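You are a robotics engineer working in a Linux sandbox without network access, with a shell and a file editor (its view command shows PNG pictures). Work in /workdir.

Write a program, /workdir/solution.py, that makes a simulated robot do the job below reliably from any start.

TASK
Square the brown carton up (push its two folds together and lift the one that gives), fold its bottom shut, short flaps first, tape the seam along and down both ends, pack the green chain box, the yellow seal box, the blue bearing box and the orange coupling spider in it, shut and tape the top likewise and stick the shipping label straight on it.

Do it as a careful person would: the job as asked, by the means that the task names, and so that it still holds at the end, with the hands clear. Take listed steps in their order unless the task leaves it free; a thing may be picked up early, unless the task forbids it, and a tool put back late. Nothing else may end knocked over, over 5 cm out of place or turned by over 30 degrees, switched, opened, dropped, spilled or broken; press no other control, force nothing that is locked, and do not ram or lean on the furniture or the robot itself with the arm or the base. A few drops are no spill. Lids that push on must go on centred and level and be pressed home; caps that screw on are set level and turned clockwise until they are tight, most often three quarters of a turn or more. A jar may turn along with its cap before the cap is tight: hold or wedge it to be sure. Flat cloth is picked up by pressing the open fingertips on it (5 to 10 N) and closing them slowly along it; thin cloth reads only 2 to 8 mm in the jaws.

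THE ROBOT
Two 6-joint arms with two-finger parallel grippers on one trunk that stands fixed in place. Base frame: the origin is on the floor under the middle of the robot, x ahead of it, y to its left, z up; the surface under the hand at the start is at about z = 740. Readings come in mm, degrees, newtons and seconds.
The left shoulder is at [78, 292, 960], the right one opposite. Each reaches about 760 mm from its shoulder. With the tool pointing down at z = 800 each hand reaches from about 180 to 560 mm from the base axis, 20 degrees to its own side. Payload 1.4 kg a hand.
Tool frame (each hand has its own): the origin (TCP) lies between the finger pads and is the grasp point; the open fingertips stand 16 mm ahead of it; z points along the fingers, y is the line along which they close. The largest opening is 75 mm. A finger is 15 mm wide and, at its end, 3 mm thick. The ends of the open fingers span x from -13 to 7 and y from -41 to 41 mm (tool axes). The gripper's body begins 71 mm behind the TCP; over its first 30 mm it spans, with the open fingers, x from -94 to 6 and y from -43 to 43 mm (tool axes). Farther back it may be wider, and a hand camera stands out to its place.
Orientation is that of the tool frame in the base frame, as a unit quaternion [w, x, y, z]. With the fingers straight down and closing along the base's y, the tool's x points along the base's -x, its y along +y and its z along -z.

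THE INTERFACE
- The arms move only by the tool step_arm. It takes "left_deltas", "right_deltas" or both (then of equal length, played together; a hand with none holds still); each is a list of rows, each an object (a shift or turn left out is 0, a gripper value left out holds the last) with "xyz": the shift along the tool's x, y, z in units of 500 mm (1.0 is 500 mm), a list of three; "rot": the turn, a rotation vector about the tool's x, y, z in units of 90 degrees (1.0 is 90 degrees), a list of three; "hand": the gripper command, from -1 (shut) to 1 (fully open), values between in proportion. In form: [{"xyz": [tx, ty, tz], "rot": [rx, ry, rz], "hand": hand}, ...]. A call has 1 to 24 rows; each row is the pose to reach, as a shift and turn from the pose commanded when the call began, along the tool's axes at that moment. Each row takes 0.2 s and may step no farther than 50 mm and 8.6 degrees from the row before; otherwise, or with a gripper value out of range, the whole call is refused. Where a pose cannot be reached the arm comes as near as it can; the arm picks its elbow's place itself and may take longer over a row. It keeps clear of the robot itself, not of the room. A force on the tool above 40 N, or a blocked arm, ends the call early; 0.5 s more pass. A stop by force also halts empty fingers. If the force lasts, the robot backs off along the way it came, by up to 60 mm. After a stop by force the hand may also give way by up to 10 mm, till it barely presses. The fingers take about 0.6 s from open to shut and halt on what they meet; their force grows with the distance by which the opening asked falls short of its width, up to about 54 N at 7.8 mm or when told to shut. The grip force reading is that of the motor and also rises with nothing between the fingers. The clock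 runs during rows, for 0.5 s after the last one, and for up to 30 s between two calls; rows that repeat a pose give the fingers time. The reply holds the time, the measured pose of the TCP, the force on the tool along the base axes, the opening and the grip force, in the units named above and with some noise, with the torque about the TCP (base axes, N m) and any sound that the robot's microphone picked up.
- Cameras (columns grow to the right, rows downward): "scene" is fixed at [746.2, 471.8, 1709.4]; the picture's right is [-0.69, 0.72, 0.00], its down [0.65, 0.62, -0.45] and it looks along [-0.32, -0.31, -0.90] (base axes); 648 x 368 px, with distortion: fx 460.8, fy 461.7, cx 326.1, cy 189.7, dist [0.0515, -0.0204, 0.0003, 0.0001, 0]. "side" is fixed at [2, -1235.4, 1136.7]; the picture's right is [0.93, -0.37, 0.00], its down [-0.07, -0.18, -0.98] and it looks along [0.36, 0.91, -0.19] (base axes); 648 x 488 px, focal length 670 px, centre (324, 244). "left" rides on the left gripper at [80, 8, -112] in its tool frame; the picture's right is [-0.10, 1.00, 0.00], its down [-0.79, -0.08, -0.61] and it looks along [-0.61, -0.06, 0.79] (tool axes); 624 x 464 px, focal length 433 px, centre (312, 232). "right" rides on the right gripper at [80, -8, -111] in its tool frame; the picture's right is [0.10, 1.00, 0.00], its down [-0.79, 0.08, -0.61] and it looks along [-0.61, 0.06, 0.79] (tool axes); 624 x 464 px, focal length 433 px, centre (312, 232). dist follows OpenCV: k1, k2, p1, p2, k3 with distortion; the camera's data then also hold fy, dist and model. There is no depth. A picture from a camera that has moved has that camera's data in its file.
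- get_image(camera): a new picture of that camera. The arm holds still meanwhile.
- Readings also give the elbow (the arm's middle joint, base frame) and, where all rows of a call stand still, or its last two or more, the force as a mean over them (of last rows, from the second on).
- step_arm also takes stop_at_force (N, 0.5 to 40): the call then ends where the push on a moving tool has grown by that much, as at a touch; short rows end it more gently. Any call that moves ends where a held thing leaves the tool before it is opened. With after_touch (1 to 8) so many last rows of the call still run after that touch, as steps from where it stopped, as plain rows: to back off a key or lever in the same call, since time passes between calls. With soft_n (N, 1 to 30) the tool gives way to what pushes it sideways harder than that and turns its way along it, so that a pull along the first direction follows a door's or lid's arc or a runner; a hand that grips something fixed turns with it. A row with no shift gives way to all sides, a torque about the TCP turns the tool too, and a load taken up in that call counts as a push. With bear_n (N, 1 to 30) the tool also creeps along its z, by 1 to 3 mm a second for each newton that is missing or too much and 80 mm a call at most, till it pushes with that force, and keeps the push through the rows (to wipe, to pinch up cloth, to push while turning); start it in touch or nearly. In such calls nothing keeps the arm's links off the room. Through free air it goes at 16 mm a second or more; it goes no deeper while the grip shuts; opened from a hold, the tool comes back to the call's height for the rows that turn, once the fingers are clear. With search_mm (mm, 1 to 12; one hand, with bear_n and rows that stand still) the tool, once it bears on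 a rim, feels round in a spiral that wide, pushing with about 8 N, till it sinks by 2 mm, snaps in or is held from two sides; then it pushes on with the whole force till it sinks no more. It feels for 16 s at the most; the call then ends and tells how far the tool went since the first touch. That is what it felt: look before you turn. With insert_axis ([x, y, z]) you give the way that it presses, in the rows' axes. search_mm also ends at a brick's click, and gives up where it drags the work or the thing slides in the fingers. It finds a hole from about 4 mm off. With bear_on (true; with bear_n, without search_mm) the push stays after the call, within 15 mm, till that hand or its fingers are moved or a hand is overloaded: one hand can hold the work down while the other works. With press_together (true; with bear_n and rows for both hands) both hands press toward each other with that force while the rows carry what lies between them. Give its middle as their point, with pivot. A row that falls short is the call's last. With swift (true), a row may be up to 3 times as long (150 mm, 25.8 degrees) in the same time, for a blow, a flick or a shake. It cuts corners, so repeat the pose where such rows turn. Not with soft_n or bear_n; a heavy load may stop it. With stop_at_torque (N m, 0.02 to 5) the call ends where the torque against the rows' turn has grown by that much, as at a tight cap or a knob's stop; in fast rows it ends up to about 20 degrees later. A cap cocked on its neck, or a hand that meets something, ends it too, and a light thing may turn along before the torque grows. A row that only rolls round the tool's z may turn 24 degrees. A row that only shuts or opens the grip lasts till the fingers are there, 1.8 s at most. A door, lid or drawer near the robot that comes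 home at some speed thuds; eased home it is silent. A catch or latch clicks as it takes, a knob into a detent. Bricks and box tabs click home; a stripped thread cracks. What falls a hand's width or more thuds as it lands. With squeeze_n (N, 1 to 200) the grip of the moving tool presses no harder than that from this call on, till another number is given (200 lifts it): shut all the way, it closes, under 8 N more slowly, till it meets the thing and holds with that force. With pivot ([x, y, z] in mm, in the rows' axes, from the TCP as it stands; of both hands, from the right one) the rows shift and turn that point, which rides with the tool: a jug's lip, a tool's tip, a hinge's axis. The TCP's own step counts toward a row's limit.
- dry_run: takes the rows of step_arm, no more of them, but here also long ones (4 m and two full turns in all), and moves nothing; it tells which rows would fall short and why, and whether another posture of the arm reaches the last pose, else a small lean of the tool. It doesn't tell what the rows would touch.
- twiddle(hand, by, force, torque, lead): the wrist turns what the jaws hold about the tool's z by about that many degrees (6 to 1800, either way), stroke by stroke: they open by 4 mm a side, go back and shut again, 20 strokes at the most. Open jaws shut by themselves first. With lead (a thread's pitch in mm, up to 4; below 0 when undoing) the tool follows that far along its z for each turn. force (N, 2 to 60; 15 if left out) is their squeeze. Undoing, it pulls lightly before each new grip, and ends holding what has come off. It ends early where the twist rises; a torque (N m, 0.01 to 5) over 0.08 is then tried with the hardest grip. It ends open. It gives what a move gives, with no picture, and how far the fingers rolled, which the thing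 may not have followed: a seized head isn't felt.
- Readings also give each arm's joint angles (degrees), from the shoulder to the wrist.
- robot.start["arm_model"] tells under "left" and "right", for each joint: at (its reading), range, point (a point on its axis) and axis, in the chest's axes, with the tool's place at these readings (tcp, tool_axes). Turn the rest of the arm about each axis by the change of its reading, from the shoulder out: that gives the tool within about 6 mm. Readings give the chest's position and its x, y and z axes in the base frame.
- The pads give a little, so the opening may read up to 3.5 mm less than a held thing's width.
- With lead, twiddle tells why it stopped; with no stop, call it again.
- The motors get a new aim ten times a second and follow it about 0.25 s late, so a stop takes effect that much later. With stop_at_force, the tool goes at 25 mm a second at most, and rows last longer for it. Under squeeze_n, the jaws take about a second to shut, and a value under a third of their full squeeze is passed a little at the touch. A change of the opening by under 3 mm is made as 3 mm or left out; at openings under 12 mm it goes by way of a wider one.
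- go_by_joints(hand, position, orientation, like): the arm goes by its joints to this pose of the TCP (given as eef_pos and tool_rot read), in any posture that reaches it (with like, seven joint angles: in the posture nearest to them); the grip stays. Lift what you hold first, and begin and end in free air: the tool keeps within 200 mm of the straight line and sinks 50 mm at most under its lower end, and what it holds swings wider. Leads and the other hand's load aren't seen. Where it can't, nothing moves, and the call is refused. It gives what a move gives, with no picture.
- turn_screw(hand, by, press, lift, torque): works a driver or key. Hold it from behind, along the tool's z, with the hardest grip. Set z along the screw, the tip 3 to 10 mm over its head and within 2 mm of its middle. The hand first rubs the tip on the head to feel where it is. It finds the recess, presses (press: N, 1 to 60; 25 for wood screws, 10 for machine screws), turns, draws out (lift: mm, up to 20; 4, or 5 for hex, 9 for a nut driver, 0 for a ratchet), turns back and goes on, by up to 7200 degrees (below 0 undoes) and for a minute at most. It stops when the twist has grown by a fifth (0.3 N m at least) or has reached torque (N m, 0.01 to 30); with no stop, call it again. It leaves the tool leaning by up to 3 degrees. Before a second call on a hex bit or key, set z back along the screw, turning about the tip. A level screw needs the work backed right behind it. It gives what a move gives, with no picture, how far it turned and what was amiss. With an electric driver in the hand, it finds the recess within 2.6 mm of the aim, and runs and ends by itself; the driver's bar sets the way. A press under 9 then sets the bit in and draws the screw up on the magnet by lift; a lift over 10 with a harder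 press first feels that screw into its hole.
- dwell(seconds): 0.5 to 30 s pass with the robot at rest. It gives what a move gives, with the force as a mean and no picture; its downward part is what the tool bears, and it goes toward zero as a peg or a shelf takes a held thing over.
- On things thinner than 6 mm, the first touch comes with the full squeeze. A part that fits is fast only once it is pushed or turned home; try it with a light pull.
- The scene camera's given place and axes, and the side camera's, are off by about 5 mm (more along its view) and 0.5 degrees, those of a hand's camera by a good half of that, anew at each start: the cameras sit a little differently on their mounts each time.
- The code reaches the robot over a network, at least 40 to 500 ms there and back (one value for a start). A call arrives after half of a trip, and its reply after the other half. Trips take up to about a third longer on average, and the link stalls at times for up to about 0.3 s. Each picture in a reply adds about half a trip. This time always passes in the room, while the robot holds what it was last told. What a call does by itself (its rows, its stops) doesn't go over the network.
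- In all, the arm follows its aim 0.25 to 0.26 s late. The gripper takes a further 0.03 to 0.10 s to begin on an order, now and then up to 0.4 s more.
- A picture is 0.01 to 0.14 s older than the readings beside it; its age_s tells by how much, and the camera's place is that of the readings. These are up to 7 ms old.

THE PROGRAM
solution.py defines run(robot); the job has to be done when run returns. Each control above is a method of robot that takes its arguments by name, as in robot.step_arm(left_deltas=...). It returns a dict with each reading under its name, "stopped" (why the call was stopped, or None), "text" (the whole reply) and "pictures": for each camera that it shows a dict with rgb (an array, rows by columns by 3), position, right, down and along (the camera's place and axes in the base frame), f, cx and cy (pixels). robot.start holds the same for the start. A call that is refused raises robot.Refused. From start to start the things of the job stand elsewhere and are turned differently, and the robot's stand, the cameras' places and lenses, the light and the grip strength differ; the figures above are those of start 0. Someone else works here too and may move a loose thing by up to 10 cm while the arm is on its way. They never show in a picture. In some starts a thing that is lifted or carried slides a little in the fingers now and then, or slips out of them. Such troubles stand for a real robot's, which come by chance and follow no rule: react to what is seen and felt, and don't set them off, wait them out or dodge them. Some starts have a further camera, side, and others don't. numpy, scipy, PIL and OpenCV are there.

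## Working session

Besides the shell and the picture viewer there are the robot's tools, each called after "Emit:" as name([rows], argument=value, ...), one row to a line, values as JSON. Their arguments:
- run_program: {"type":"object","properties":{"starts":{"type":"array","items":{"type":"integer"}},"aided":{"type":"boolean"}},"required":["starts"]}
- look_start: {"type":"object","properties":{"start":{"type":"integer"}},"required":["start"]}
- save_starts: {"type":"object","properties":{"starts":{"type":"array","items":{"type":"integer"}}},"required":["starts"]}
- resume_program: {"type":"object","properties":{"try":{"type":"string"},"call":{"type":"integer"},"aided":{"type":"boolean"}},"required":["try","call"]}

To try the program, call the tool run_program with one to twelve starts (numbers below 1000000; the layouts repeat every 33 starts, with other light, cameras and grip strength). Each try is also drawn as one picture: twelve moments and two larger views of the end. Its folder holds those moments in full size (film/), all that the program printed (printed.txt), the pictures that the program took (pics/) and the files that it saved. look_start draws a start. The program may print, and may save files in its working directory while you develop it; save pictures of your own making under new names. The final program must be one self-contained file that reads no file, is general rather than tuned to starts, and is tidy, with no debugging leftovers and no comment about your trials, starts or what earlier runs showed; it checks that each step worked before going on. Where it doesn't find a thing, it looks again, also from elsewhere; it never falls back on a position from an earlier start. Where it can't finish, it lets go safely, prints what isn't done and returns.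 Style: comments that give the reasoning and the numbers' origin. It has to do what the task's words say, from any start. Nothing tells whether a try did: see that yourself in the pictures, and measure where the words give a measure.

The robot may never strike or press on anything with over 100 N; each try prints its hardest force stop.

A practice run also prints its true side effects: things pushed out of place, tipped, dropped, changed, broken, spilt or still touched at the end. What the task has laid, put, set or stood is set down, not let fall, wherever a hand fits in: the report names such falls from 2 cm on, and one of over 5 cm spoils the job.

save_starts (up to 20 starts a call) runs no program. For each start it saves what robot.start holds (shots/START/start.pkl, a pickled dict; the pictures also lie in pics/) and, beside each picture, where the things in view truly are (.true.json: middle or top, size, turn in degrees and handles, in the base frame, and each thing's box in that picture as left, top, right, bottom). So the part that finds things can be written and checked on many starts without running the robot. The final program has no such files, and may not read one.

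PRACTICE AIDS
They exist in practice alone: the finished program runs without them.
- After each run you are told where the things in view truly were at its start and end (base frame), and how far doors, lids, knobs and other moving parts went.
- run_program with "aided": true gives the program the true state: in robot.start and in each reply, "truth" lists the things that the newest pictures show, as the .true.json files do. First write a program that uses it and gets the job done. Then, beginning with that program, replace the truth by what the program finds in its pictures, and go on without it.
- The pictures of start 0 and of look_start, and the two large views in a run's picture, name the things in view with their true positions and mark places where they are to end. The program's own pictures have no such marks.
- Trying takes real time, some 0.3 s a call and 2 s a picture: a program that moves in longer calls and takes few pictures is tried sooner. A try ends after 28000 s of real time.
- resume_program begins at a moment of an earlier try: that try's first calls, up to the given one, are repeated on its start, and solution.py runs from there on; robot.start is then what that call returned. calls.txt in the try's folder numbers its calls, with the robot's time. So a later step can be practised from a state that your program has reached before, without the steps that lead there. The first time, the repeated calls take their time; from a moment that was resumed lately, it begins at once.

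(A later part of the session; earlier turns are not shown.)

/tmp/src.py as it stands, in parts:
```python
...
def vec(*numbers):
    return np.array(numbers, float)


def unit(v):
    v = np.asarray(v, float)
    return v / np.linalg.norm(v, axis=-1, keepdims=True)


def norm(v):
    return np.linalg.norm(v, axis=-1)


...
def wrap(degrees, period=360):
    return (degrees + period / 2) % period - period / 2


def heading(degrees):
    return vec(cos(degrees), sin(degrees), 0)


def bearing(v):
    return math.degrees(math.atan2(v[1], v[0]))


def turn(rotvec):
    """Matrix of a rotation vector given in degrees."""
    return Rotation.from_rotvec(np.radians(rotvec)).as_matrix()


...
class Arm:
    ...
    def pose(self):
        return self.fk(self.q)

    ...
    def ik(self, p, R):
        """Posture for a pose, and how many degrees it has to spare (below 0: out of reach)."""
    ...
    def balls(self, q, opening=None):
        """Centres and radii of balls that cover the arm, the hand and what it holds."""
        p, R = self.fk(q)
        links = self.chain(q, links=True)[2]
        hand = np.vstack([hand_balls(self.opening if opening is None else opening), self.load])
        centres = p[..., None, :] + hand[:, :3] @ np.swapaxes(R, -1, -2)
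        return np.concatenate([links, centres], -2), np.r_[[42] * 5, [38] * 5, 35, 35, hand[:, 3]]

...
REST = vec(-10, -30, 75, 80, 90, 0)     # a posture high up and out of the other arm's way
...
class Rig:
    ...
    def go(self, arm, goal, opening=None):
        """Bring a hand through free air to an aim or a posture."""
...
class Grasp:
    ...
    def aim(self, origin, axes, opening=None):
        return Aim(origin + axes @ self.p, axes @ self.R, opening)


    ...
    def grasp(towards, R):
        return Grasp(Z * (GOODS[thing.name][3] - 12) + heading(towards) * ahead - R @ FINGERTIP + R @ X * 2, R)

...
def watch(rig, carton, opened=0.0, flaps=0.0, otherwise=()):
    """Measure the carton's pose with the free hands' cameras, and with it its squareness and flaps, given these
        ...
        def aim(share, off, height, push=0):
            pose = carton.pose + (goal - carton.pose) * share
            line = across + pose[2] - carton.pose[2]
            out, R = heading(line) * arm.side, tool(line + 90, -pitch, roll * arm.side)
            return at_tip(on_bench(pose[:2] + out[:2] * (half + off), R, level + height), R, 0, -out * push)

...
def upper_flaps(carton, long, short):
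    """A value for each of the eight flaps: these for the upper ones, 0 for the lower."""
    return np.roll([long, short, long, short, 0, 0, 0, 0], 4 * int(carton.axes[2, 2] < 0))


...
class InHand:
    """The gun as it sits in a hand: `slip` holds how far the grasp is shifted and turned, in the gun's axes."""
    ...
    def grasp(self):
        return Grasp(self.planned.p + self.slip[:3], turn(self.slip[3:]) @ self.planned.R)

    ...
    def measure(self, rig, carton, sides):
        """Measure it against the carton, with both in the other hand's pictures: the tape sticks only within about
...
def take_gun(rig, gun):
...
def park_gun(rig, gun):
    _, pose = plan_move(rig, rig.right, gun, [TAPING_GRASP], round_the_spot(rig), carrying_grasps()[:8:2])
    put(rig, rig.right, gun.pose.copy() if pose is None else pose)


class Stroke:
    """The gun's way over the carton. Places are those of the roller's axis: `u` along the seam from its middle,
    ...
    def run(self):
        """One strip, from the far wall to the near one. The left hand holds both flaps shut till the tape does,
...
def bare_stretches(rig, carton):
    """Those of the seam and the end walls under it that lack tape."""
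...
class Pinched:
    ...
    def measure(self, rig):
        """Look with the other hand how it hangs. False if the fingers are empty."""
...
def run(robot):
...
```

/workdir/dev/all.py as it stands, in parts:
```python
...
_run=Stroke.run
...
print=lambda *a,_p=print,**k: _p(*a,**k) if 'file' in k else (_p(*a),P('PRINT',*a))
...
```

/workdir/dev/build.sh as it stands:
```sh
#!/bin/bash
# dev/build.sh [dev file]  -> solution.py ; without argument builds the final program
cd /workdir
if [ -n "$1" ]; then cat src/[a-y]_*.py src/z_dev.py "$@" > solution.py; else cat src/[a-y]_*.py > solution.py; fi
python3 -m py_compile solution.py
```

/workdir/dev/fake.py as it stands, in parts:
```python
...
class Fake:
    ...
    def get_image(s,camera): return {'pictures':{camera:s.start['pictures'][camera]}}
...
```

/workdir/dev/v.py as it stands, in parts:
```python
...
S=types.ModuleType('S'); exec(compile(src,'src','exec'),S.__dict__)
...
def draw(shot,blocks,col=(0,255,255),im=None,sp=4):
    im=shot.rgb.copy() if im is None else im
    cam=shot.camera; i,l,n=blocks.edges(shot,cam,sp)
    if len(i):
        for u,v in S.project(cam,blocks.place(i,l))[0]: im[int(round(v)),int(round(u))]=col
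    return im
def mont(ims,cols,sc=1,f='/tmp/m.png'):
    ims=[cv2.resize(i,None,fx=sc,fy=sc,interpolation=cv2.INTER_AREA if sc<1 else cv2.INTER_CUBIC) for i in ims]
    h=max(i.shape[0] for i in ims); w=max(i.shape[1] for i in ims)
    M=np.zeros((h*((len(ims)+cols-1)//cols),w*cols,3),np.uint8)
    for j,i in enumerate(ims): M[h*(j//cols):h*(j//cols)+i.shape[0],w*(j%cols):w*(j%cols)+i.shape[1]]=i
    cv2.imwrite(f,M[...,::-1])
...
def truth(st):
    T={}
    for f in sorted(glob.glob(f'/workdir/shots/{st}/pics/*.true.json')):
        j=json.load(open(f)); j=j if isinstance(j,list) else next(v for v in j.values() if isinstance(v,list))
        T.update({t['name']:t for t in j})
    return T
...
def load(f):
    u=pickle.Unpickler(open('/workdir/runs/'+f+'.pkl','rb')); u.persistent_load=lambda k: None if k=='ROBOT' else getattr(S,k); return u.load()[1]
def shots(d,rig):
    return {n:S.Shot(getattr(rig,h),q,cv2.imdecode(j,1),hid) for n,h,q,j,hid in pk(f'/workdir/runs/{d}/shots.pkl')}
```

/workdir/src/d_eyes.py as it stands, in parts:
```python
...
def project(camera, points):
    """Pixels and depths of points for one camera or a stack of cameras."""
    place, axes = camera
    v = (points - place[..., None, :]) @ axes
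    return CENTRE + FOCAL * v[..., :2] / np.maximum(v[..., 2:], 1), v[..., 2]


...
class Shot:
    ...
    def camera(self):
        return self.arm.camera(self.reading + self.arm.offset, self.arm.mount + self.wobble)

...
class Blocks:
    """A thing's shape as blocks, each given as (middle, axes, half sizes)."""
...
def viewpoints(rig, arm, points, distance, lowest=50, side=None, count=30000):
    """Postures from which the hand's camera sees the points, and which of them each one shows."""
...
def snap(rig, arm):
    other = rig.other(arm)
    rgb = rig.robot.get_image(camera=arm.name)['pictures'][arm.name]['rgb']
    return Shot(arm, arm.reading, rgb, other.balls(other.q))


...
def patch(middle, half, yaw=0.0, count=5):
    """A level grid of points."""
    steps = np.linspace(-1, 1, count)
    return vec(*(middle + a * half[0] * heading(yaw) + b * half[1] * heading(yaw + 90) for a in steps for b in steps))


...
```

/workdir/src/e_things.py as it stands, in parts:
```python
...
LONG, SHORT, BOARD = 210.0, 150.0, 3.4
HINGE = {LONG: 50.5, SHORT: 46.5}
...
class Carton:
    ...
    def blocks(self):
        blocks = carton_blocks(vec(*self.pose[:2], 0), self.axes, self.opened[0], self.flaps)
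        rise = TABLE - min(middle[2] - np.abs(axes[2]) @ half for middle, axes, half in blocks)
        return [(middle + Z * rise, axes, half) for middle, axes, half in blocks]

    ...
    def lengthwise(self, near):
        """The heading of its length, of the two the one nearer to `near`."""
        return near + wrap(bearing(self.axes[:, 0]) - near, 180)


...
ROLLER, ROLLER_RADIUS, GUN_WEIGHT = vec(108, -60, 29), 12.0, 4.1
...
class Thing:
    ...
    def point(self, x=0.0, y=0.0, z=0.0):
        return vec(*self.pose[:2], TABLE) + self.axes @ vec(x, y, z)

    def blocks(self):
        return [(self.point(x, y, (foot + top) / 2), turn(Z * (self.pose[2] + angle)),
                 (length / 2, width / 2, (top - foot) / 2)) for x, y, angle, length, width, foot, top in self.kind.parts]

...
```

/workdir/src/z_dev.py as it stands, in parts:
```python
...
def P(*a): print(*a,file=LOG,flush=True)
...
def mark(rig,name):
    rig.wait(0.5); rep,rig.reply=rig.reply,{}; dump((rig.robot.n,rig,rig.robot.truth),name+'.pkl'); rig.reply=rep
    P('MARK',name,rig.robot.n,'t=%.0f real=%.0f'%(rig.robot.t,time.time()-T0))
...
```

```bash
cd /workdir && cat > dev/s13.py <<'E'
FROM='067_start3/k8'
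def pk2(rig):
    rig.robot.get_image(camera='scene'); T=rig.robot.truth; c=T.get('brown carton',{})
    return f"{np.round(c.get('centre',0)).astype(int)} {c.get('yaw')} "+' '.join(''.join(w[0] for w in n.split()[2:])+f"={t['now']:.0f}" for n,t in sorted(T.items()) if 'now' in t and 'carton' in n and ('flap' in n or 'left wall' in n) and 'ltf' not in n)
def srun(s):
    rig=s.rig; f=s.roll; h_=s.hold; k=[0]
    def roll(*a,**kw):
        n=len(rig.heard); e=f(*a,**kw); r=s.held.point(ROLLER)-s.carton.middle-Z*(HINGE[LONG]+BOARD); h=' '.join(rig.heard[n:]); k[0]+=1
        if k[0]>2: P(rig.robot.n,'%d/%d/%d'%(r@s.along,r@heading(s.seam-90),r[2])+'*'*h.count('rip')+'S'*h.count('snap'),pk2(rig))
        return e
    def hold(*a):
        P('before hold',pk2(rig)); r=h_(*a); P('hold',rig.left.force,rig.left.tip-r.tip,pk2(rig)); return r
    s.roll=roll; s.hold=hold
    _run(s)
Stroke.run=srun
def main(rig):
    if rig.carton is None: rig.gun,rig.feeder,*_,rig.carton=rig.things
    rig.go(rig.left, REST); held=take_gun(rig,rig.gun); mark(rig,'gun'); P(rig.carton.pose,rig.carton.flaps)
    Stroke(rig,rig.carton,held).run(); park_gun(rig,rig.gun); rig.carton.flaps[upper_flaps(rig.carton,1,0)>0]=90; watch(rig,rig.carton); bare_stretches(rig,rig.carton)
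E
dev/build.sh dev/all.py dev/s13.py
```

```text
(no output)
```

Emit:
resume_program(try="067_start3", call=279, aided=true)

```text
start 3: the program ran to its end; ended at 757 s after 116 calls; force stops 0; side effects: none; picture: runs/068_start3/film.png
truly, at the start (base frame, mm): brown carton middle [457.0, 19.0, 742.0], turned -71.0 degrees; green chain box middle [473.0, 447.0, 752.0], turned 123.0 degrees; brown carton inside top [415.0, 4.0, 818.0], turned -71.0 degrees; yellow seal box middle [362.0, 375.0, 755.0], turned 10.0 degrees; blue bearing box middle [379.0, 277.0, 750.0], turned 69.0 degrees; orange coupling spider middle [596.0, 256.0, 749.0], turned 86.0 degrees; shipping label middle [503.0, -492.0, 815.0], turned -78.0 degrees; brown carton front bottom flap middle [373.0, -10.0, 742.0], turned to 0.0 degrees (shut 90.0, open 0.0); brown carton left bottom flap middle [367.0, 20.0, 748.0], turned to 0.0 degrees (shut 90.0, open 0.0); brown carton back bottom flap middle [421.0, -152.0, 751.0], turned to 0.0 degrees (shut 90.0, open 0.0); brown carton right bottom flap middle [434.0, -179.0, 744.0], turned to -0.0 degrees (shut 90.0, open 0.0); brown carton left wall middle [447.0, 47.0, 748.0], turned to 2.0 degrees (shut 90.0, open 0.0); brown carton back wall middle [505.0, -123.0, 751.0], turned to 178.0 degrees (shut 90.0, open 0.0); brown carton left top flap middle [528.0, 74.0, 748.0], turned to 0.0 degrees (shut 90.0, open 0.0); red tape gun middle [463.0, -303.0, 769.0], turned -3.0 degrees; brown carton front top flap middle [541.0, 47.0, 742.0], turned to 0.0 degrees (shut 90.0, open 0.0)
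truly, at the end (base frame, mm): brown carton middle [401.0, -49.0, 866.0], turned -21.0 degrees; green chain box middle [473.0, 447.0, 752.0], turned 123.0 degrees; brown carton inside top [429.0, 22.0, 911.0], turned -21.0 degrees; yellow seal box middle [361.0, 389.0, 755.0], turned 0.0 degrees; blue bearing box middle [360.0, 463.0, 750.0], turned -165.0 degrees; orange coupling spider middle [600.0, 392.0, 749.0], turned 61.0 degrees; shipping label middle [503.0, -492.0, 815.0], turned -78.0 degrees; brown carton left wall middle [332.0, 59.0, 866.0], turned to 87.4 degrees (shut 90.0, open 0.0); brown carton left bottom flap middle [367.0, 44.0, 912.0], turned to 91.8 degrees (shut 90.0, open 0.0); brown carton right bottom flap middle [497.0, -2.0, 912.0], turned to 92.1 degrees (shut 90.0, open 0.0); brown carton right wall middle [532.0, -16.0, 866.0], turned to 87.4 degrees (shut 90.0, open 0.0); brown carton front bottom flap middle [415.0, -14.0, 917.0], turned to 90.3 degrees (shut 90.0, open 0.0); brown carton left top flap middle [332.0, 59.0, 782.0], turned to 0.0 degrees (shut 90.0, open 0.0); brown carton back bottom flap middle [448.0, 56.0, 917.0], turned to 90.4 degrees (shut 90.0, open 0.0); brown carton right top flap middle [532.0, -17.0, 782.0], turned to -0.0 degrees (shut 90.0, open 0.0); brown carton back wall middle [462.0, 92.0, 866.0], turned to 92.6 degrees (shut 90.0, open 0.0)
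truly, parts that move: brown carton front bottom flap turns from 90 (shut) to 0 (open) degrees: 0 at the start, -0.8 to 90.4 on the way, 90.3 at the end; brown carton left bottom flap turns from 90 (shut) to 0 (open) degrees: 0 at the start, 0 to 164.9 on the way, 91.8 at the end; brown carton back bottom flap turns from 90 (shut) to 0 (open) degrees: 0 at the start, 0 to 90.4 on the way, 90.4 at the end; brown carton right bottom flap turns from 90 (shut) to 0 (open) degrees: -0 at the start, -0 to 167 on the way, 92.1 at the end; brown carton left wall turns from 90 (shut) to 0 (open) degrees: 2 at the start, 2 to 135 on the way, 87.4 at the end; brown carton back wall turns from 90 (shut) to 0 (open) degrees: 178 at the start, 45 to 178 on the way, 92.6 at the end; brown carton left top flap turns from 90 (shut) to 0 (open) degrees: 0 at the start, 0 to 0 on the way, 0 at the end; brown carton front top flap turns from 90 (shut) to 0 (open) degrees: 0 at the start, -0.2 to 5.6 on the way, 1.3 at the end
```

```bash
cd /workdir && grep -v "line_up\|sight" runs/068_start3/log.txt | sed 's/ rtf=-\?0//; s/ lw=87//' | cut -c1-150; ls runs/068_start3/pics | tr '\n' ' ' | cut -c1-900
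```

```text
   pick 289 tape g True g22
MARK gun 290 t=575 real=447
[432.7  18.7  69.2] [50.8 91.2 47.7 91.2  0.9 -2.1  0.9  0.2]
   measure 299 True 0.77 [ 1.1 -5.8 -4.8  2.2  1.5 -0.2]
before hold [402 -48 866] -21.0 bbf=50 btf=1 fbf=51 ftf=2 lbf=92 ltf=0 rbf=92
hold [-6.   4.5 28.7] [-7.5  2.7 -9.8] [400 -53 866] -21.0 bbf=90 btf=1 fbf=90 ftf=5 lbf=92 ltf=0 rbf=92
307 -146/-1/-49 [400 -53 866] -21.0 bbf=90 btf=1 fbf=90 ftf=5 lbf=92 ltf=0 rbf=92
309 -130/0/-50 [400 -53 866] -21.0 bbf=90 btf=1 fbf=90 ftf=5 lbf=92 ltf=0 rbf=92
311 -123/0/-49* [400 -53 866] -21.0 bbf=90 btf=1 fbf=90 ftf=5 lbf=92 ltf=0 rbf=92
313 -123/0/-25** [400 -53 866] -21.0 bbf=90 btf=1 fbf=90 ftf=5 lbf=92 ltf=0 rbf=92
315 -119/3/-2 [400 -53 866] -21.0 bbf=90 btf=1 fbf=90 ftf=5 lbf=92 ltf=0 rbf=92
317 -101/-1/16 [400 -53 866] -21.0 bbf=90 btf=1 fbf=90 ftf=6 lbf=92 ltf=0 rbf=92
319 -94/-6/2 [400 -53 866] -21.0 bbf=90 btf=1 fbf=90 ftf=6 lbf=92 ltf=0 rbf=92
321 -99/-1/2* [400 -53 866] -21.0 bbf=90 btf=1 fbf=90 ftf=6 lbf=92 ltf=0 rbf=92
323 -80/3/3 [400 -53 866] -21.0 bbf=90 btf=1 fbf=90 ftf=6 lbf=92 ltf=0 rbf=92
325 -52/2/3 [400 -53 866] -21.0 bbf=90 btf=1 fbf=90 ftf=6 lbf=92 ltf=0 rbf=92
327 -21/1/1*S [400 -53 866] -21.0 bbf=90 btf=1 fbf=90 ftf=6 lbf=92 ltf=0 rbf=92
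before hold [401 -51 866] -21.0 bbf=90 btf=1 fbf=90 ftf=4 lbf=92 ltf=0 rbf=92
hold [-2.4  1.2 25. ] [-3.5 -1.2 -1.5] [399 -54 866] -21.0 bbf=90 btf=-4 fbf=90 ftf=4 lbf=92 ltf=0 rbf=92
337 10/0/3 [400 -54 866] -21.0 bbf=90 btf=-3 fbf=90 ftf=4 lbf=92 ltf=0 rbf=92
339 41/0/4*S [400 -54 866] -21.0 bbf=90 btf=-3 fbf=90 ftf=4 lbf=92 ltf=0 rbf=92
341 69/-2/5** [400 -54 866] -21.0 bbf=90 btf=-3 fbf=90 ftf=4 lbf=92 ltf=0 rbf=92
343 89/-3/6* [400 -54 866] -21.0 bbf=90 btf=-3 fbf=90 ftf=4 lbf=92 ltf=0 rbf=92
345 115/-10/-13 [400 -54 866] -21.0 bbf=90 btf=-3 fbf=90 ftf=4 lbf=92 ltf=0 rbf=92
347 123/2/-21 [400 -54 866] -21.0 bbf=90 btf=-3 fbf=90 ftf=4 lbf=92 ltf=0 rbf=92
349 109/-2/-16 [400 -54 866] -21.0 bbf=90 btf=-3 fbf=90 ftf=4 lbf=92 ltf=0 rbf=92
351 107/3/-18 [400 -54 866] -21.0 bbf=90 btf=-3 fbf=90 ftf=4 lbf=92 ltf=0 rbf=92
353 107/4/-30 [400 -54 866] -21.0 bbf=90 btf=-3 fbf=90 ftf=4 lbf=92 ltf=0 rbf=92
355 107/1/-48 [400 -54 866] -21.0 bbf=90 btf=-3 fbf=90 ftf=4 lbf=92 ltf=0 rbf=92
357 108/1/-50 [400 -54 866] -21.0 bbf=90 btf=-3 fbf=90 ftf=4 lbf=92 ltf=0 rbf=92
359 109/0/-49S [400 -53 866] -21.0 bbf=90 btf=-3 fbf=90 ftf=4 lbf=92 ltf=0 rbf=92
361 148/0/-33 [400 -53 866] -21.0 bbf=90 btf=-3 fbf=90 ftf=4 lbf=92 ltf=0 rbf=92
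363 158/0/58 [400 -53 866] -21.0 bbf=90 btf=-3 fbf=90 ftf=4 lbf=92 ltf=0 rbf=92
   put 373 [ 390. -375.  -80.]
   watch 377 0.77 [432.3  18.   69. ] op[87.7] [90 91 90 91  1 -2  1  0] | bbf=90 fbf=90 lbf=92 rbf=92
   bare_stretches 395 ['seam', 'near end']
326_right.json 326_right.png 328_right.json 328_right.png 342_left.json 342_left.png 344_left.json 344_left.png 345_scene.json 345_scene.png 351_scene.json 351_scene.png 353_scene.json 353_scene.png 355_scene.json 355_scene.png 357_scene.json 357_scene.png 359_scene.json 359_scene.png 361_scene.json 361_scene.png 363_scene.json 363_scene.png 365_scene.json 365_scene.png 367_scene.json 367_scene.png 369_scene.json 369_scene.png 371_scene.json 371_scene.png 373_scene.json 373_scene.png 375_scene.json 375_scene.png 381_scene.json 381_scene.png 383_scene.json 383_scene.png 385_scene.json 385_scene.png 387_scene.json 387_scene.png 389_scene.json 389_scene.png 391_scene.json 391_scene.png 393_scene.json 393_scene.png 395_scene.json 395_scene.png 397_scene.json 397_scene.png 399_scene.json 399_scene.png 401_scene.json 401_scene.png 403_scene.json 403_scene.png 405_scene.json 405_scene.png 407_s
```

```bash
cd /workdir && cat > /tmp/a.py <<'E'
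import sys; sys.path.insert(0,'dev')
from v import *
d='068_start3'
rig=load(d+'/gun'); sh=shots(d,rig); print(list(sh))
ns=[n for n in sh if n>378]
ims=[]
for n in [ns[0],ns[1],ns[4],ns[5]]+[n for n in sh if 291<n<300]:
    s=sh[n]; u,v=S.project(s.camera,(rig.carton.middle+S.Z*50)[None])[0][0].astype(int)
    ims.append(cv2.copyMakeBorder(s.rgb,200,200,200,200,0)[v+20:v+380,u+10:u+390])
mont(ims,3,1.1)
E
python3 /tmp/a.py
```

```text
[282, 284, 297, 299, 375, 377, 379, 381, 383, 385, 387, 389, 391, 393, 395]
```

View /tmp/m.png

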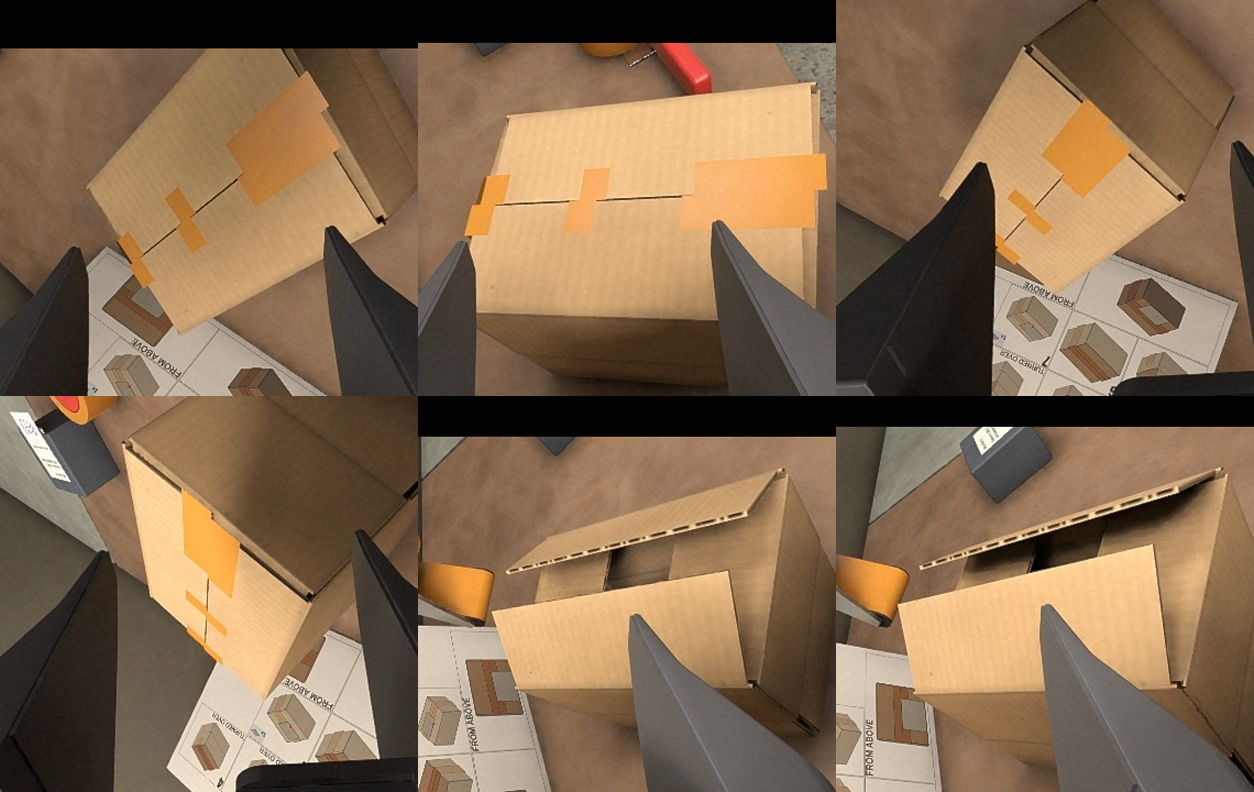

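```bash
cd /workdir && ls runs/068_start3/pics | grep png | tr '\n' ' ' | cut -c150-1100; echo; cat runs/068_start3/pics/363_scene.json | cut -c1-400; python3 - <<'E'
import sys; sys.path.insert(0,'dev')
from v import *
fs=sorted(glob.glob('runs/068_start3/pics/*_scene.png'))
j=json.load(open(fs[0][:-3]+'json')); p=np.array([432,19,918])-j['position']; u=int(j['cx']+j['f']*(p@j['right'])/(p@j['along'])); v=int(j['cy']+j['f']*(p@j['down'])/(p@j['along'])); print(u,v,len(fs))
ims=[cv2.copyMakeBorder(cv2.imread(fs[k])[...,::-1].copy(),100,100,100,100,0)[v+30:v+170,u+20:u+180] for k in (4,9,10,11,15,16,21,23)]
mont(ims,4,2.4)
E
```

```text
ng 363_scene.png 365_scene.png 367_scene.png 369_scene.png 371_scene.png 373_scene.png 375_scene.png 381_scene.png 383_scene.png 385_scene.png 387_scene.png 389_scene.png 391_scene.png 393_scene.png 395_scene.png 397_scene.png 399_scene.png 401_scene.png 403_scene.png 405_scene.png 407_scene.png 409_scene.png 420_left.png 422_right.png 424_left.png 427_left.png 429_left.png 431_left.png 433_left.png 435_left.png 437_left.png 439_left.png 441_right.png 

{"position": [783.7, -517.8, 1700.4], "right": [0.7868, 0.6172, 0.0], "down": [0.5058, -0.6448, -0.573], "along": [-0.3537, 0.4509, -0.8195], "f": 346.4, "cx": 326.1, "cy": 189.7, "fy": 347.1, "dist": [0.0515, -0.0204, 0.0003, 0.0001, 0], "model": "radial", "age_s": 0.031}
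344 163 29
```

View /tmp/m.png

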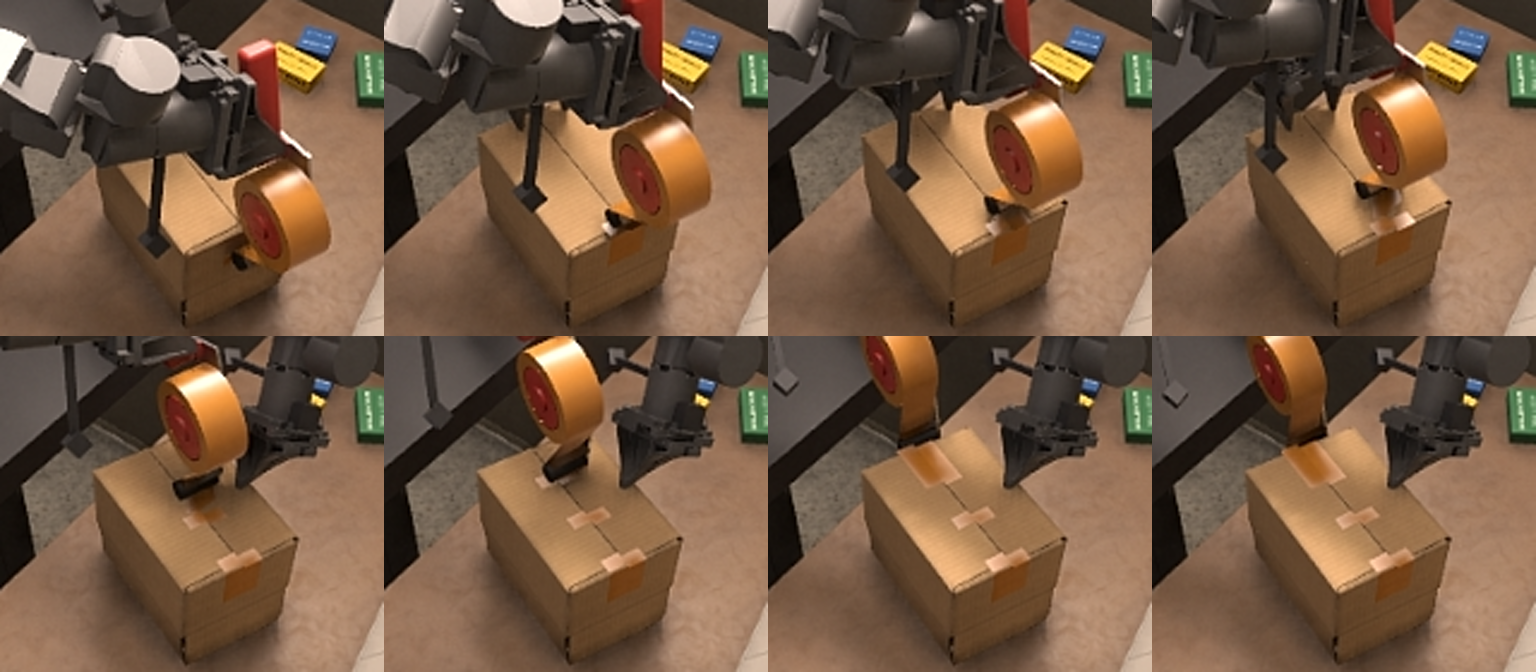

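```bash
cd /workdir && python3 - <<'E'
import sys; sys.path.insert(0,'dev')
from v import *
T=truth(3); print(T['red tape gun']); print(T['brown carton inside']); print(T['brown carton front bottom flap'])
E
for r in 066_start17 067_start6; do sed -n '/^## 15/,/^## 16/p' runs/$r/log.txt | grep "stroke\|^    *[0-9-]*/\|measure\|bare" | cut -c1-200; done
```

```text
{'name': 'red tape gun', 'centre': [463.0, -303.0, 769.0], 'size': [307.0, 125.0, 58.0], 'yaw': -3.0, 'tilt': 0, 'foot_top_z': [740.0, 798.0], 'handles': [[369.0, -314.0, 769.0]], 'box': [287, 304, 474, 357]}
{'name': 'brown carton inside', 'top': [415.0, 4.0, 818.0], 'size': [198.0, 138.0], 'yaw': -71.0}
{'name': 'brown carton front bottom flap', 'centre': [373.0, -10.0, 742.0], 'handles': [[334.0, 13.0, 742.0]], 'moves': 'turns', 'axis': [-0.32, 0.95, 0.0], 'pivot': [409.0, 2.0, 742.0], 'now': 0.0, 'shut_open': [90.0, 0.0], 'box': [249, 286, 302, 316]}
   measure 668 True 0.73 [-6.7 -3.1  3.2  1.9  1.   0.3]
   stroke 704 -128/0/-53 -121/2/-49* -120/2/-25** -117/2/-4* -98/-3/16 -93/-8/3 -97/0/3 -81/4/3* -54/3/3* -21/1/3* 12/0/3**
          42/0/4** 68/-3/4* 100/-12/-17* 110/-8/-40 119/8/-46 100/-4/-36 97/4/-46* 96/4/-59 97/2/-72 97/1/-72*S 148/1/-55 157/0/34S
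   bare_stretches 725 []
   measure 716 True 0.73 [-1.  -0.4  4.4 -1.5  2.9 -0.8]
   stroke 753 -127/2/-53 -120/1/-50* -121/1/-25* -118/1/-3** -102/-1/17 -95/-6/5 -98/-2/4 -80/4/4* -53/2/4* -22/1/4* 13/0/4**
          41/0/5** 69/-3/5* 90/-2/5** 115/-9/-11 125/3/-21 112/0/-18 111/1/-20* 110/1/-33* 111/1/-48* 111/1/-49 113/1/-50S 146/0/-32 160/4/57
   bare_stretches 771 []
```

```bash
cd /workdir && cat > dev/s13.py <<'E'
def true_roller(rig,s):
    rig.robot.get_image(camera='scene'); T=rig.robot.fresh
    if 'red tape gun' not in T or 'brown carton inside' not in T: return '?'
    g=T['red tape gun']; c=vec(*g['centre']); h=vec(*g['handles'][0]); A=s.held.arm.pose[1]@s.held.grasp.R.T
    lc,lh=vec(-30.5,-9.5,29),vec(-123.8,-25.4,29)
    a,b=unit(A@(lc-lh)),unit(c-h); A2=turn(np.degrees(np.cross(a,b)))@A; r=c+A2@(ROLLER-lc)
    I=T['brown carton inside']; y=s.seam+wrap(I['yaw']-s.seam,180); r=r-vec(*I['top'][:2],918.7); e=s.held.point(ROLLER)-(r+vec(*I['top'][:2],918.7))
    return '%.0f/%.0f/%.0f'%(r@heading(y),r@heading(y-90),r[2])+' sway %.0f yaw %.0f tilt %.0f'%((vec(*I['top'][:2],0)-s.top)@heading(s.seam-90),y-s.seam,np.degrees(np.arcsin(A2[2,2])))
def srun(s):
    rig=s.rig; f=s.roll; h_=s.hold; k=[0]
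    def roll(*a,**kw):
        n=len(rig.heard); e=f(*a,**kw); r=s.held.point(ROLLER)-s.carton.middle-Z*(HINGE[LONG]+BOARD); h=' '.join(rig.heard[n:]); k[0]+=1
        if k[0]>2: P(rig.robot.n,'%d/%d/%d'%(r@s.along,r@heading(s.seam-90),r[2])+'*'*h.count('rip')+'S'*h.count('snap'),true_roller(rig,s) if k[0]%2 or 8<k[0]<13 else '')
        return e
    def hold(*a):
        P('before hold',true_roller(rig,s)); r=h_(*a); snap(rig,rig.left); P('hold',rig.left.force,rig.left.tip-r.tip,true_roller(rig,s)); return r
    s.roll=roll; s.hold=hold
    _run(s)
Stroke.run=srun
def main(rig):
    if rig.carton is None: rig.gun,rig.feeder,*_,rig.carton=rig.things
    rig.go(rig.left, REST); held=take_gun(rig,rig.gun); mark(rig,'gun'); P(rig.carton.pose,rig.carton.flaps)
    Stroke(rig,rig.carton,held).run()
E
echo "FROM='067_start29/k8'" > /tmp/f.py; dev/build.sh dev/all.py dev/s13.py /tmp/f.py
```

```text
(no output)
```

Emit:
resume_program(try="067_start29", call=331, aided=true)

```text
start 29: the program ran to its end; ended at 736 s after 62 calls; force stops 0; side effects: sp gun is still touched; picture: runs/069_start29/film.png
truly, at the start (base frame, mm): brown carton middle [515.0, 170.0, 742.0], turned -90.0 degrees; green chain box middle [538.0, 365.0, 752.0], turned 28.0 degrees; brown carton inside top [470.0, 170.0, 818.0], turned -90.0 degrees; yellow seal box middle [430.0, 575.0, 755.0], turned -48.0 degrees; blue bearing box middle [659.0, 335.0, 750.0], turned -6.0 degrees; orange coupling spider middle [650.0, 492.0, 749.0], turned 49.0 degrees; shipping label middle [595.0, -320.0, 815.0], turned -90.0 degrees; brown carton back bottom flap middle [426.0, 20.0, 751.0], turned to 0.0 degrees (shut 90.0, open 0.0); brown carton right bottom flap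 middle [430.0, -10.0, 744.0], turned to -0.0 degrees (shut 90.0, open 0.0); brown carton left bottom flap middle [430.0, 200.0, 748.0], turned to 0.0 degrees (shut 90.0, open 0.0); brown carton front bottom flap middle [426.0, 170.0, 742.0], turned to 0.0 degrees (shut 90.0, open 0.0); brown carton back wall middle [515.0, 20.0, 751.0], turned to 178.0 degrees (shut 90.0, open 0.0); brown carton right wall middle [515.0, -10.0, 744.0], turned to 2.0 degrees (shut 90.0, open 0.0); brown carton left wall middle [515.0, 200.0, 748.0], turned to 2.0 degrees (shut 90.0, open 0.0); red tape gun middle [533.0, -171.0, 769.0], turned 2.0 degrees; brown carton back top flap middle [604.0, 20.0, 751.0], turned to 0.0 degrees (shut 90.0, open 0.0)
truly, at the end (base frame, mm): brown carton middle [419.0, -50.0, 866.0], turned -22.0 degrees; green chain box middle [544.0, 425.0, 752.0], turned 90.0 degrees; brown carton inside top [448.0, 21.0, 911.0], turned -22.0 degrees; yellow seal box middle [430.0, 575.0, 755.0], turned -48.0 degrees; blue bearing box middle [460.0, 405.0, 750.0], turned 0.0 degrees; orange coupling spider middle [650.0, 492.0, 749.0], turned 49.0 degrees; shipping label middle [595.0, -320.0, 815.0], turned -90.0 degrees; brown carton left bottom flap middle [385.0, 46.0, 913.0], turned to 90.3 degrees (shut 90.0, open 0.0); red tape gun middle [474.0, 13.0, 1081.0], turned -8.0 degrees; brown carton left wall middle [350.0, 61.0, 866.0], turned to 88.8 degrees (shut 90.0, open 0.0); brown carton back bottom flap middle [465.0, 56.0, 917.0], turned to 90.3 degrees (shut 90.0, open 0.0); brown carton front bottom flap middle [434.0, -14.0, 917.0], turned to 90.3 degrees (shut 90.0, open 0.0); brown carton back wall middle [479.0, 92.0, 866.0], turned to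 91.2 degrees (shut 90.0, open 0.0); brown carton left top flap middle [350.0, 61.0, 782.0], turned to 0.0 degrees (shut 90.0, open 0.0); brown carton right bottom flap middle [513.0, -4.0, 913.0], turned to 90.3 degrees (shut 90.0, open 0.0); brown carton back top flap middle [479.0, 92.0, 778.0], turned to -0.1 degrees (shut 90.0, open 0.0)
truly, parts that move: brown carton back bottom flap turns from 90 (shut) to 0 (open) degrees: 0 at the start, 0 to 90.3 on the way, 90.3 at the end; brown carton right bottom flap turns from 90 (shut) to 0 (open) degrees: -0 at the start, -0 to 158.3 on the way, 90.3 at the end; brown carton left bottom flap turns from 90 (shut) to 0 (open) degrees: 0 at the start, 0 to 158.6 on the way, 90.3 at the end; brown carton front bottom flap turns from 90 (shut) to 0 (open) degrees: 0 at the start, -0.4 to 90.4 on the way, 90.3 at the end; brown carton back wall turns from 90 (shut) to 0 (open) degrees: 178 at the start, 45 to 178 on the way, 91.2 at the end; brown carton right wall turns from 90 (shut) to 0 (open) degrees: 2 at the start, 2 to 135 on the way, 89 at the end; brown carton left wall turns from 90 (shut) to 0 (open) degrees: 2 at the start, 2 to 135 on the way, 88.8 at the end; brown carton back top flap turns from 90 (shut) to 0 (open) degrees: 0 at the start, -0.1 to 2.8 on the way, -0.1 at the end
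```

```bash
cd /workdir && grep -v "line_up\|sight" runs/069_start29/log.txt | cut -c1-120
```

```text
   pick 342 tape g True g22
MARK gun 343 t=663 real=524
[454.1  19.7  67.5] [48.5 84.7 50.4 84.7 -0.  -0.1  1.7 -0.2]
   measure 351 True 0.80 [-2.1 -3.   3.3  2.5  2.9 -0.8]
before hold -142/2/36 sway 1 yaw 0 tilt 2
hold [-6.   4.4 27. ] [-7.7  4.5 -9.2] -140/5/36 sway -3 yaw 0 tilt 2
360 -147/0/-48 -136/17/-36 sway -3 yaw 0 tilt -2
362 -132/-1/-50 
363 -126/0/-47 -123/11/-35 sway -3 yaw 0 tilt -2
365 -125/0/-47 
366 -125/1/-47 -124/11/-36 sway -3 yaw 0 tilt -2
368 -124/1/-48 
369 -125/0/-47 -125/12/-35 sway -3 yaw 0 tilt -3
371 -124/-1/-28** -124/9/-16 sway -3 yaw 0 tilt -2
373 -116/6/-1 -115/19/12 sway -3 yaw 0 tilt -3
375 -91/-2/10 -84/9/22 sway -3 yaw 0 tilt -2
377 -84/-4/0 -77/9/15 sway -3 yaw 0 tilt -2
379 -87/0/0* 
380 -80/3/1 -75/17/16 sway -3 yaw 0 tilt -3
382 -53/2/0 
383 -24/0/1 -20/14/15 sway -3 yaw 0 tilt -4
 ! 385 main/srun/let_go/move  {'left hand out of reach, approached as fa': 'row 5 (row 5: the arm would meet the other a
before hold -20/14/15 sway -3 yaw 0 tilt -4
 ! 388 main/srun/hold/hold/go  {'left hand out of reach, approached as fa': 'row 1 (row 1: the arm would meet the other 
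 ! 390 main/srun/hold/hold/go  {'left hand out of reach, approached as fa': 'row 1 (row 1: the arm would meet the other 
 ! 392 main/srun/hold/hold/go  {'left hand out of reach, approached as fa': 'row 1 (row 1: the arm would meet the other 

  File "solution.py", line 2592, in srun
    _run(s)
    ~~~~^^^
  File "solution.py", line 2032, in run
    hold = self.hold(-10, 58, [(pitch, roll) for pitch in (25, 35, 15) for roll in (24, 32)], 0, 0)
  File "solution.py", line 2590, in hold
    P('before hold',true_roller(rig,s)); r=h_(*a); snap(rig,rig.left); P('hold',rig.left.force,rig.left.tip-r.tip,true_r
                                           ~~^^^^
  File "solution.py", line 1953, in hold
    rig.go(arm, ways[arm][0])
    ~~~~~~^^^^^^^^^^^^^^^^^^^
  File "solution.py", line 462, in go
    raise Trouble(f'the {arm.name} arm was stopped on its way')
<run_path>.Trouble: the left arm was stopped on its way

MARK crash 393 t=736 real=653
```

```bash
cd /workdir && cat > /tmp/a.py <<'E'
import sys; sys.path.insert(0,'dev')
from v import *
d='069_start29'
rig=load(d+'/gun'); sh=shots(d,rig); ns=[n for n in sh if 345<n<353]; print(ns)
import re
l=[l for l in open(f'runs/{d}/trace.txt') if l.startswith(str(ns[-1]-1)+' ')][0]; print(l[:200])
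# right arm's reading from the hiding balls
s=sh[ns[-1]]; arm=rig.right
from scipy.optimize import least_squares
def res(q):
    return (arm.balls(q,22)[0][:12]-s.hiding[0][:12]).ravel().tolist()+(arm.balls(q,22)[0][20:26]-s.hiding[0][20:26]).ravel().tolist()
held=S.InHand(arm,S.TAPING_GRASP); st=S.Stroke(rig,rig.carton,held); a=st.aim(-st.END-25,25,12)
q=least_squares(res,arm.ik(a.p,a.R)[0]).x; arm.reading=q-arm.offset
L=iter([sh[n] for n in ns]); S.look=lambda *a,**k: next(L)
print(held.measure(rig,rig.carton,(0,0)),held.slip,[sh[n].wobble for n in ns],rig.carton.flaps)
ims=[]
for n in ns:
    im=draw(sh[n],S.Blocks(held.blocks()),sp=3); ims.append(im[:330])
mont(ims,2,1.25)
E
python3 /tmp/a.py
```

```text
[349, 351]
350 683 main/srun/measure/measure/look/go L[ 418  204 1091] F[-2  0 -2] g75 R[ 579  -21 1149] F[ 4  0 -2] g22  

True [-0.7 -2.   6.2  1.8  3.4 -0.8] [array([-1.5,  1.5,  0.3,  0. ,  0.3, -0.1]), array([-2.9,  1. ,  1.4,  0.4,  0.2, -0. ])] [50.  84.7 43.2 84.7 -0.  -0.1  1.7 -0.2]
```

View /tmp/m.png

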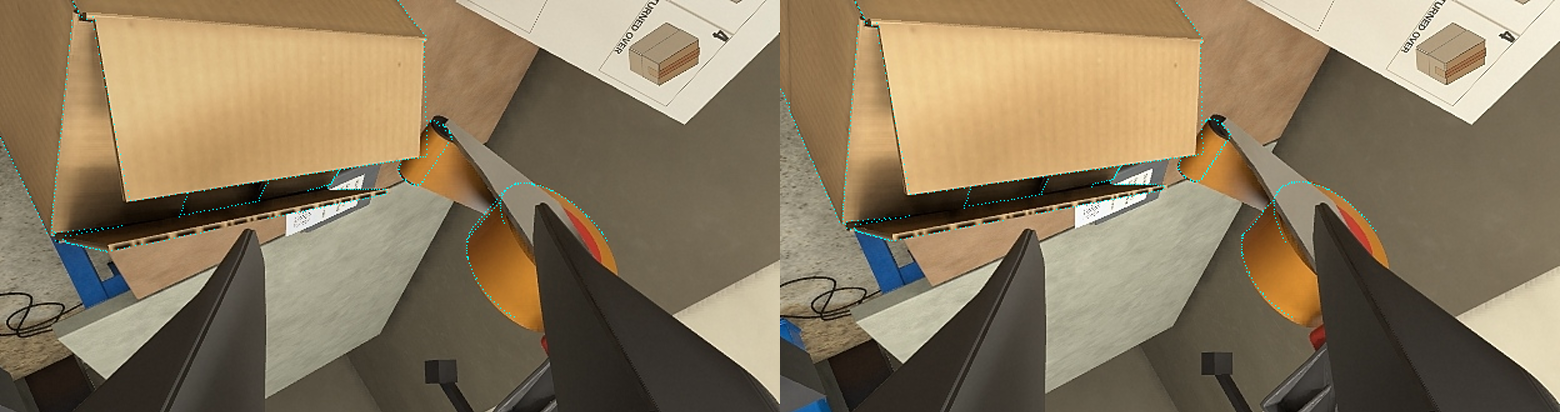

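```bash
cd /workdir && cat > /tmp/a.py <<'E'
import sys; sys.path.insert(0,'dev')
from v import *
for d in ('069_start29','068_start3'):
  rig=load(d+'/gun'); arm=rig.right; c=rig.carton
  for zz in (25,75):
    held=S.InHand(arm,S.TAPING_GRASP); st=S.Stroke(rig,c,held); a=st.aim(-st.END-25,zz,12)
    q,sp=arm.ik(a.p,a.R); arm.reading=q-arm.offset
    gun=[held.point(S.vec(x,y,29)) for x,y in ((108,-60),(100,-40),(55,-30),(0,-55),(0,55))]
    pts=np.vstack([gun*2,S.patch(c.middle+S.Z*50,(105,75),c.lengthwise(0),3)])
    out=[]
    for side in (180,160,140,120):
      for dist in ((260,340),(330,440)):
        q,seen=S.viewpoints(rig,rig.left,pts,dist,20,side)
        if not len(q): out.append('-'); continue
        v=S.unit(rig.left.camera(q)[0]-pts.mean(0)); lat=np.abs(v@S.heading(st.seam-90)); ok=lat<0.35
        if not ok.any(): out.append(f'{side}:{len(q)}/0'); continue
        k=np.argmax(seen.mean(1)*ok); out.append(f'{side}:{len(q)}/{ok.sum()} seen {seen[k].mean():.2f} r{int(seen[k,0])} az{S.bearing(v[k]):.0f} el{np.degrees(np.arcsin(v[k,2])):.0f}')
    print(d,zz,round(sp),*out,sep=' | ')
E
python3 /tmp/a.py
```

```text
069_start29 | 25 | 38 | 180:241/190 seen 0.47 r0 az160 el59 | 180:400/340 seen 0.53 r0 az160 el25 | 160:301/281 seen 0.53 r0 az144 el60 | 160:455/420 seen 0.53 r0 az165 el26 | 140:356/281 seen 0.47 r0 az145 el57 | 140:481/364 seen 0.53 r0 az160 el38 | 120:386/131 seen 0.42 r0 az133 el34 | 120:495/180 seen 0.58 r0 az133 el37
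069_start29 | 75 | 6 | 180:304/247 seen 0.42 r0 az-170 el50 | 180:401/352 seen 0.53 r0 az164 el38 | 160:360/336 seen 0.47 r0 az158 el56 | 160:465/447 seen 0.53 r0 az161 el41 | 140:423/314 seen 0.47 r0 az125 el54 | 140:491/378 seen 0.53 r0 az140 el51 | 120:475/169 seen 0.47 r0 az128 el54 | 120:499/160 seen 0.53 r0 az134 el30
068_start3 | 25 | 42 | 180:267/242 seen 0.47 r0 az163 el53 | 180:423/363 seen 0.53 r0 az178 el30 | 160:322/304 seen 0.53 r0 az150 el62 | 160:475/445 seen 0.53 r0 az159 el37 | 140:387/271 seen 0.53 r0 az128 el57 | 140:488/354 seen 0.53 r0 az150 el30 | 120:392/128 seen 0.53 r0 az135 el58 | 120:497/152 seen 0.53 r0 az136 el43
068_start3 | 75 | 13 | 180:334/274 seen 0.42 r0 az-173 el48 | 180:456/416 seen 0.53 r0 az163 el34 | 160:370/335 seen 0.47 r0 az129 el48 | 160:470/449 seen 0.53 r0 az164 el45 | 140:454/310 seen 0.42 r0 az150 el31 | 140:495/363 seen 0.53 r0 az139 el60 | 120:470/117 seen 0.42 r0 az140 el50 | 120:500/160 seen 0.53 r0 az133 el42
```

```bash
cd /workdir && grep -A1 "^38[3-9] \|^392 " runs/069_start29/trace.txt | cut -c1-330 | head -12; cat > /tmp/a.py <<'E'
import sys; sys.path.insert(0,'dev')
from v import *
rig=load('069_start29/crash'); L,R=rig.arms
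a,ra=L.balls(L.q); b,rb=R.balls(R.q)
D=S.norm(a[:,None]-b[None])-ra[:,None]-rb
for k in np.argsort(D.ravel())[:400]:
    i,j=np.unravel_index(k,D.shape)
    if j<26 and D[i,j]<95: print((i,j,round(D[i,j])),end=' ')
print(); print(L.q,R.q, a[[5,9,10,11]],b[[5,9,10,11]])
E
python3 /tmp/a.py | sed 's/np.int64//g' | cut -c1-700; sed -n '/if not links/,/def ik/p' src/b_arm.py; sed -n '/def balls/,/def camera/p' src/b_arm.py
```

```text
383 728 main/srun/along_the_top/roll/roll/move L[366  62 923] F[-5  4 26] g62 R[ 447   23 1124] F[2 0 3] g22  
385 730 main/srun/let_go/move L[369  59 932] F[-3  3  4] g62 R[ 447   23 1125] F[2 2 2] g22  {'left hand out of reach, approached as fa': 'row 5 (row 5: the arm would meet the other arm; short by 11.0 mm and 2.0 degrees)'}
387 731 main/srun/hold/hold/go/anchor L[369  59 933] F[-1  2  2] g62 R[ 447   23 1125] F[ 3 -1  2] g22  
388 733 main/srun/hold/hold/go L[372  62 938] F[ 1 -1  0] g0 R[ 447   23 1125] F[2 0 2] g22  {'left hand out of reach, approached as fa': 'row 1 (row 1: the arm would meet the other arm; short by 18.0 mm and 4.0 degrees)', 'heard': 'snap, rip'}
390 734 main/srun/hold/hold/go L[372  62 938] F[ 2 -2 -1] g0 R[ 447   23 1125] F[2 1 2] g22  {'left hand out of reach, approached as fa': 'row 1 (row 1: the arm would meet the other arm; short by 20.0 mm and 6.0 degrees)'}
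392 735 main/srun/hold/hold/go L[372  62 938] F[ 2 -2  0] g0 R[ 447   23 1125] F[3 0 1] g22  {'left hand out of reach, approached as fa': 'row 1 (row 1: the arm would meet the other arm; short by 33.0 mm and 4.0 degrees)'}
393 736 mark/wait L[372  62 938] F[ 2 -2  1] g0 R[ 447   23 1125] F[3 0 2] g22  
((11), (18), -1) ((11), (17), 10) ((11), (19), 14) ((11), (20), 27) ((11), (16), 28) ((11), (21), 33) ((11), (14), 34) ((11), (13), 40) ((21), (17), 41) ((21), (16), 44) ((11), (15), 45) ((21), (18), 48) ((11), (12), 51) ((10), (18), 55) ((22), (18), 61) ((10), (17), 62) ((22), (17), 64) ((21), (12), 67) ((21), (13), 68) ((10), (19), 69) ((11), (22), 71) ((21), (20), 72) ((22), (16), 73) ((10), (16), 74) ((9), (19), 74) ((21), (14), 75) ((15), (17), 75) ((15), (16), 76) ((19), (16), 77) ((19), (17), 78) ((10), (20), 78) ((21), (19), 82) ((20), (17), 82) ((9), (18), 82) ((22), (19), 83) ((15), (18), 83) ((20), (18), 84) ((22), (20), 86) ((10), (21), 86) ((20), (16), 87) ((19), (18), 89) ((9),
[ 39.6  12.1 103.9  35.   98.2  16.2] [ 31.9   2.8 106.1  -8.1  60.6 -21.2] [[ 138.4  235.2 1272. ]
 [ 308.1   94.9 1164.5]
 [ 335.7   72.1 1099.8]
 [ 374.8   39.8 1127.9]] [[ 104.5 -272.3 1280.4]
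 [ 301.2 -149.8 1200.9]
 [ 362.9 -111.4 1187. ]
 [ 372.2 -105.7 1244. ]]
        if not links:
            return p, R
        knee = elbow + 60 * lean(q[1] + q[2] - 90)
        balls = [shoulder + (elbow - shoulder) * t for t in (0, .25, .5, .75, 1)]
        balls += [knee + (pitch_joint - knee) * t for t in (0, .25, .5, .75, 1)] + [wrist, wrist - 58 * under]
        return p, R, np.stack(balls, -2)

    def ik(self, p, R):
    def balls(self, q, opening=None):
        """Centres and radii of balls that cover the arm, the hand and what it holds."""
        p, R = self.fk(q)
        links = self.chain(q, links=True)[2]
        hand = np.vstack([hand_balls(self.opening if opening is None else opening), self.load])
        centres = p[..., None, :] + hand[:, :3] @ np.swapaxes(R, -1, -2)
        return np.concatenate([links, centres], -2), np.r_[[42] * 5, [38] * 5, 35, 35, hand[:, 3]]

    def camera(self, q, mount=None):
```

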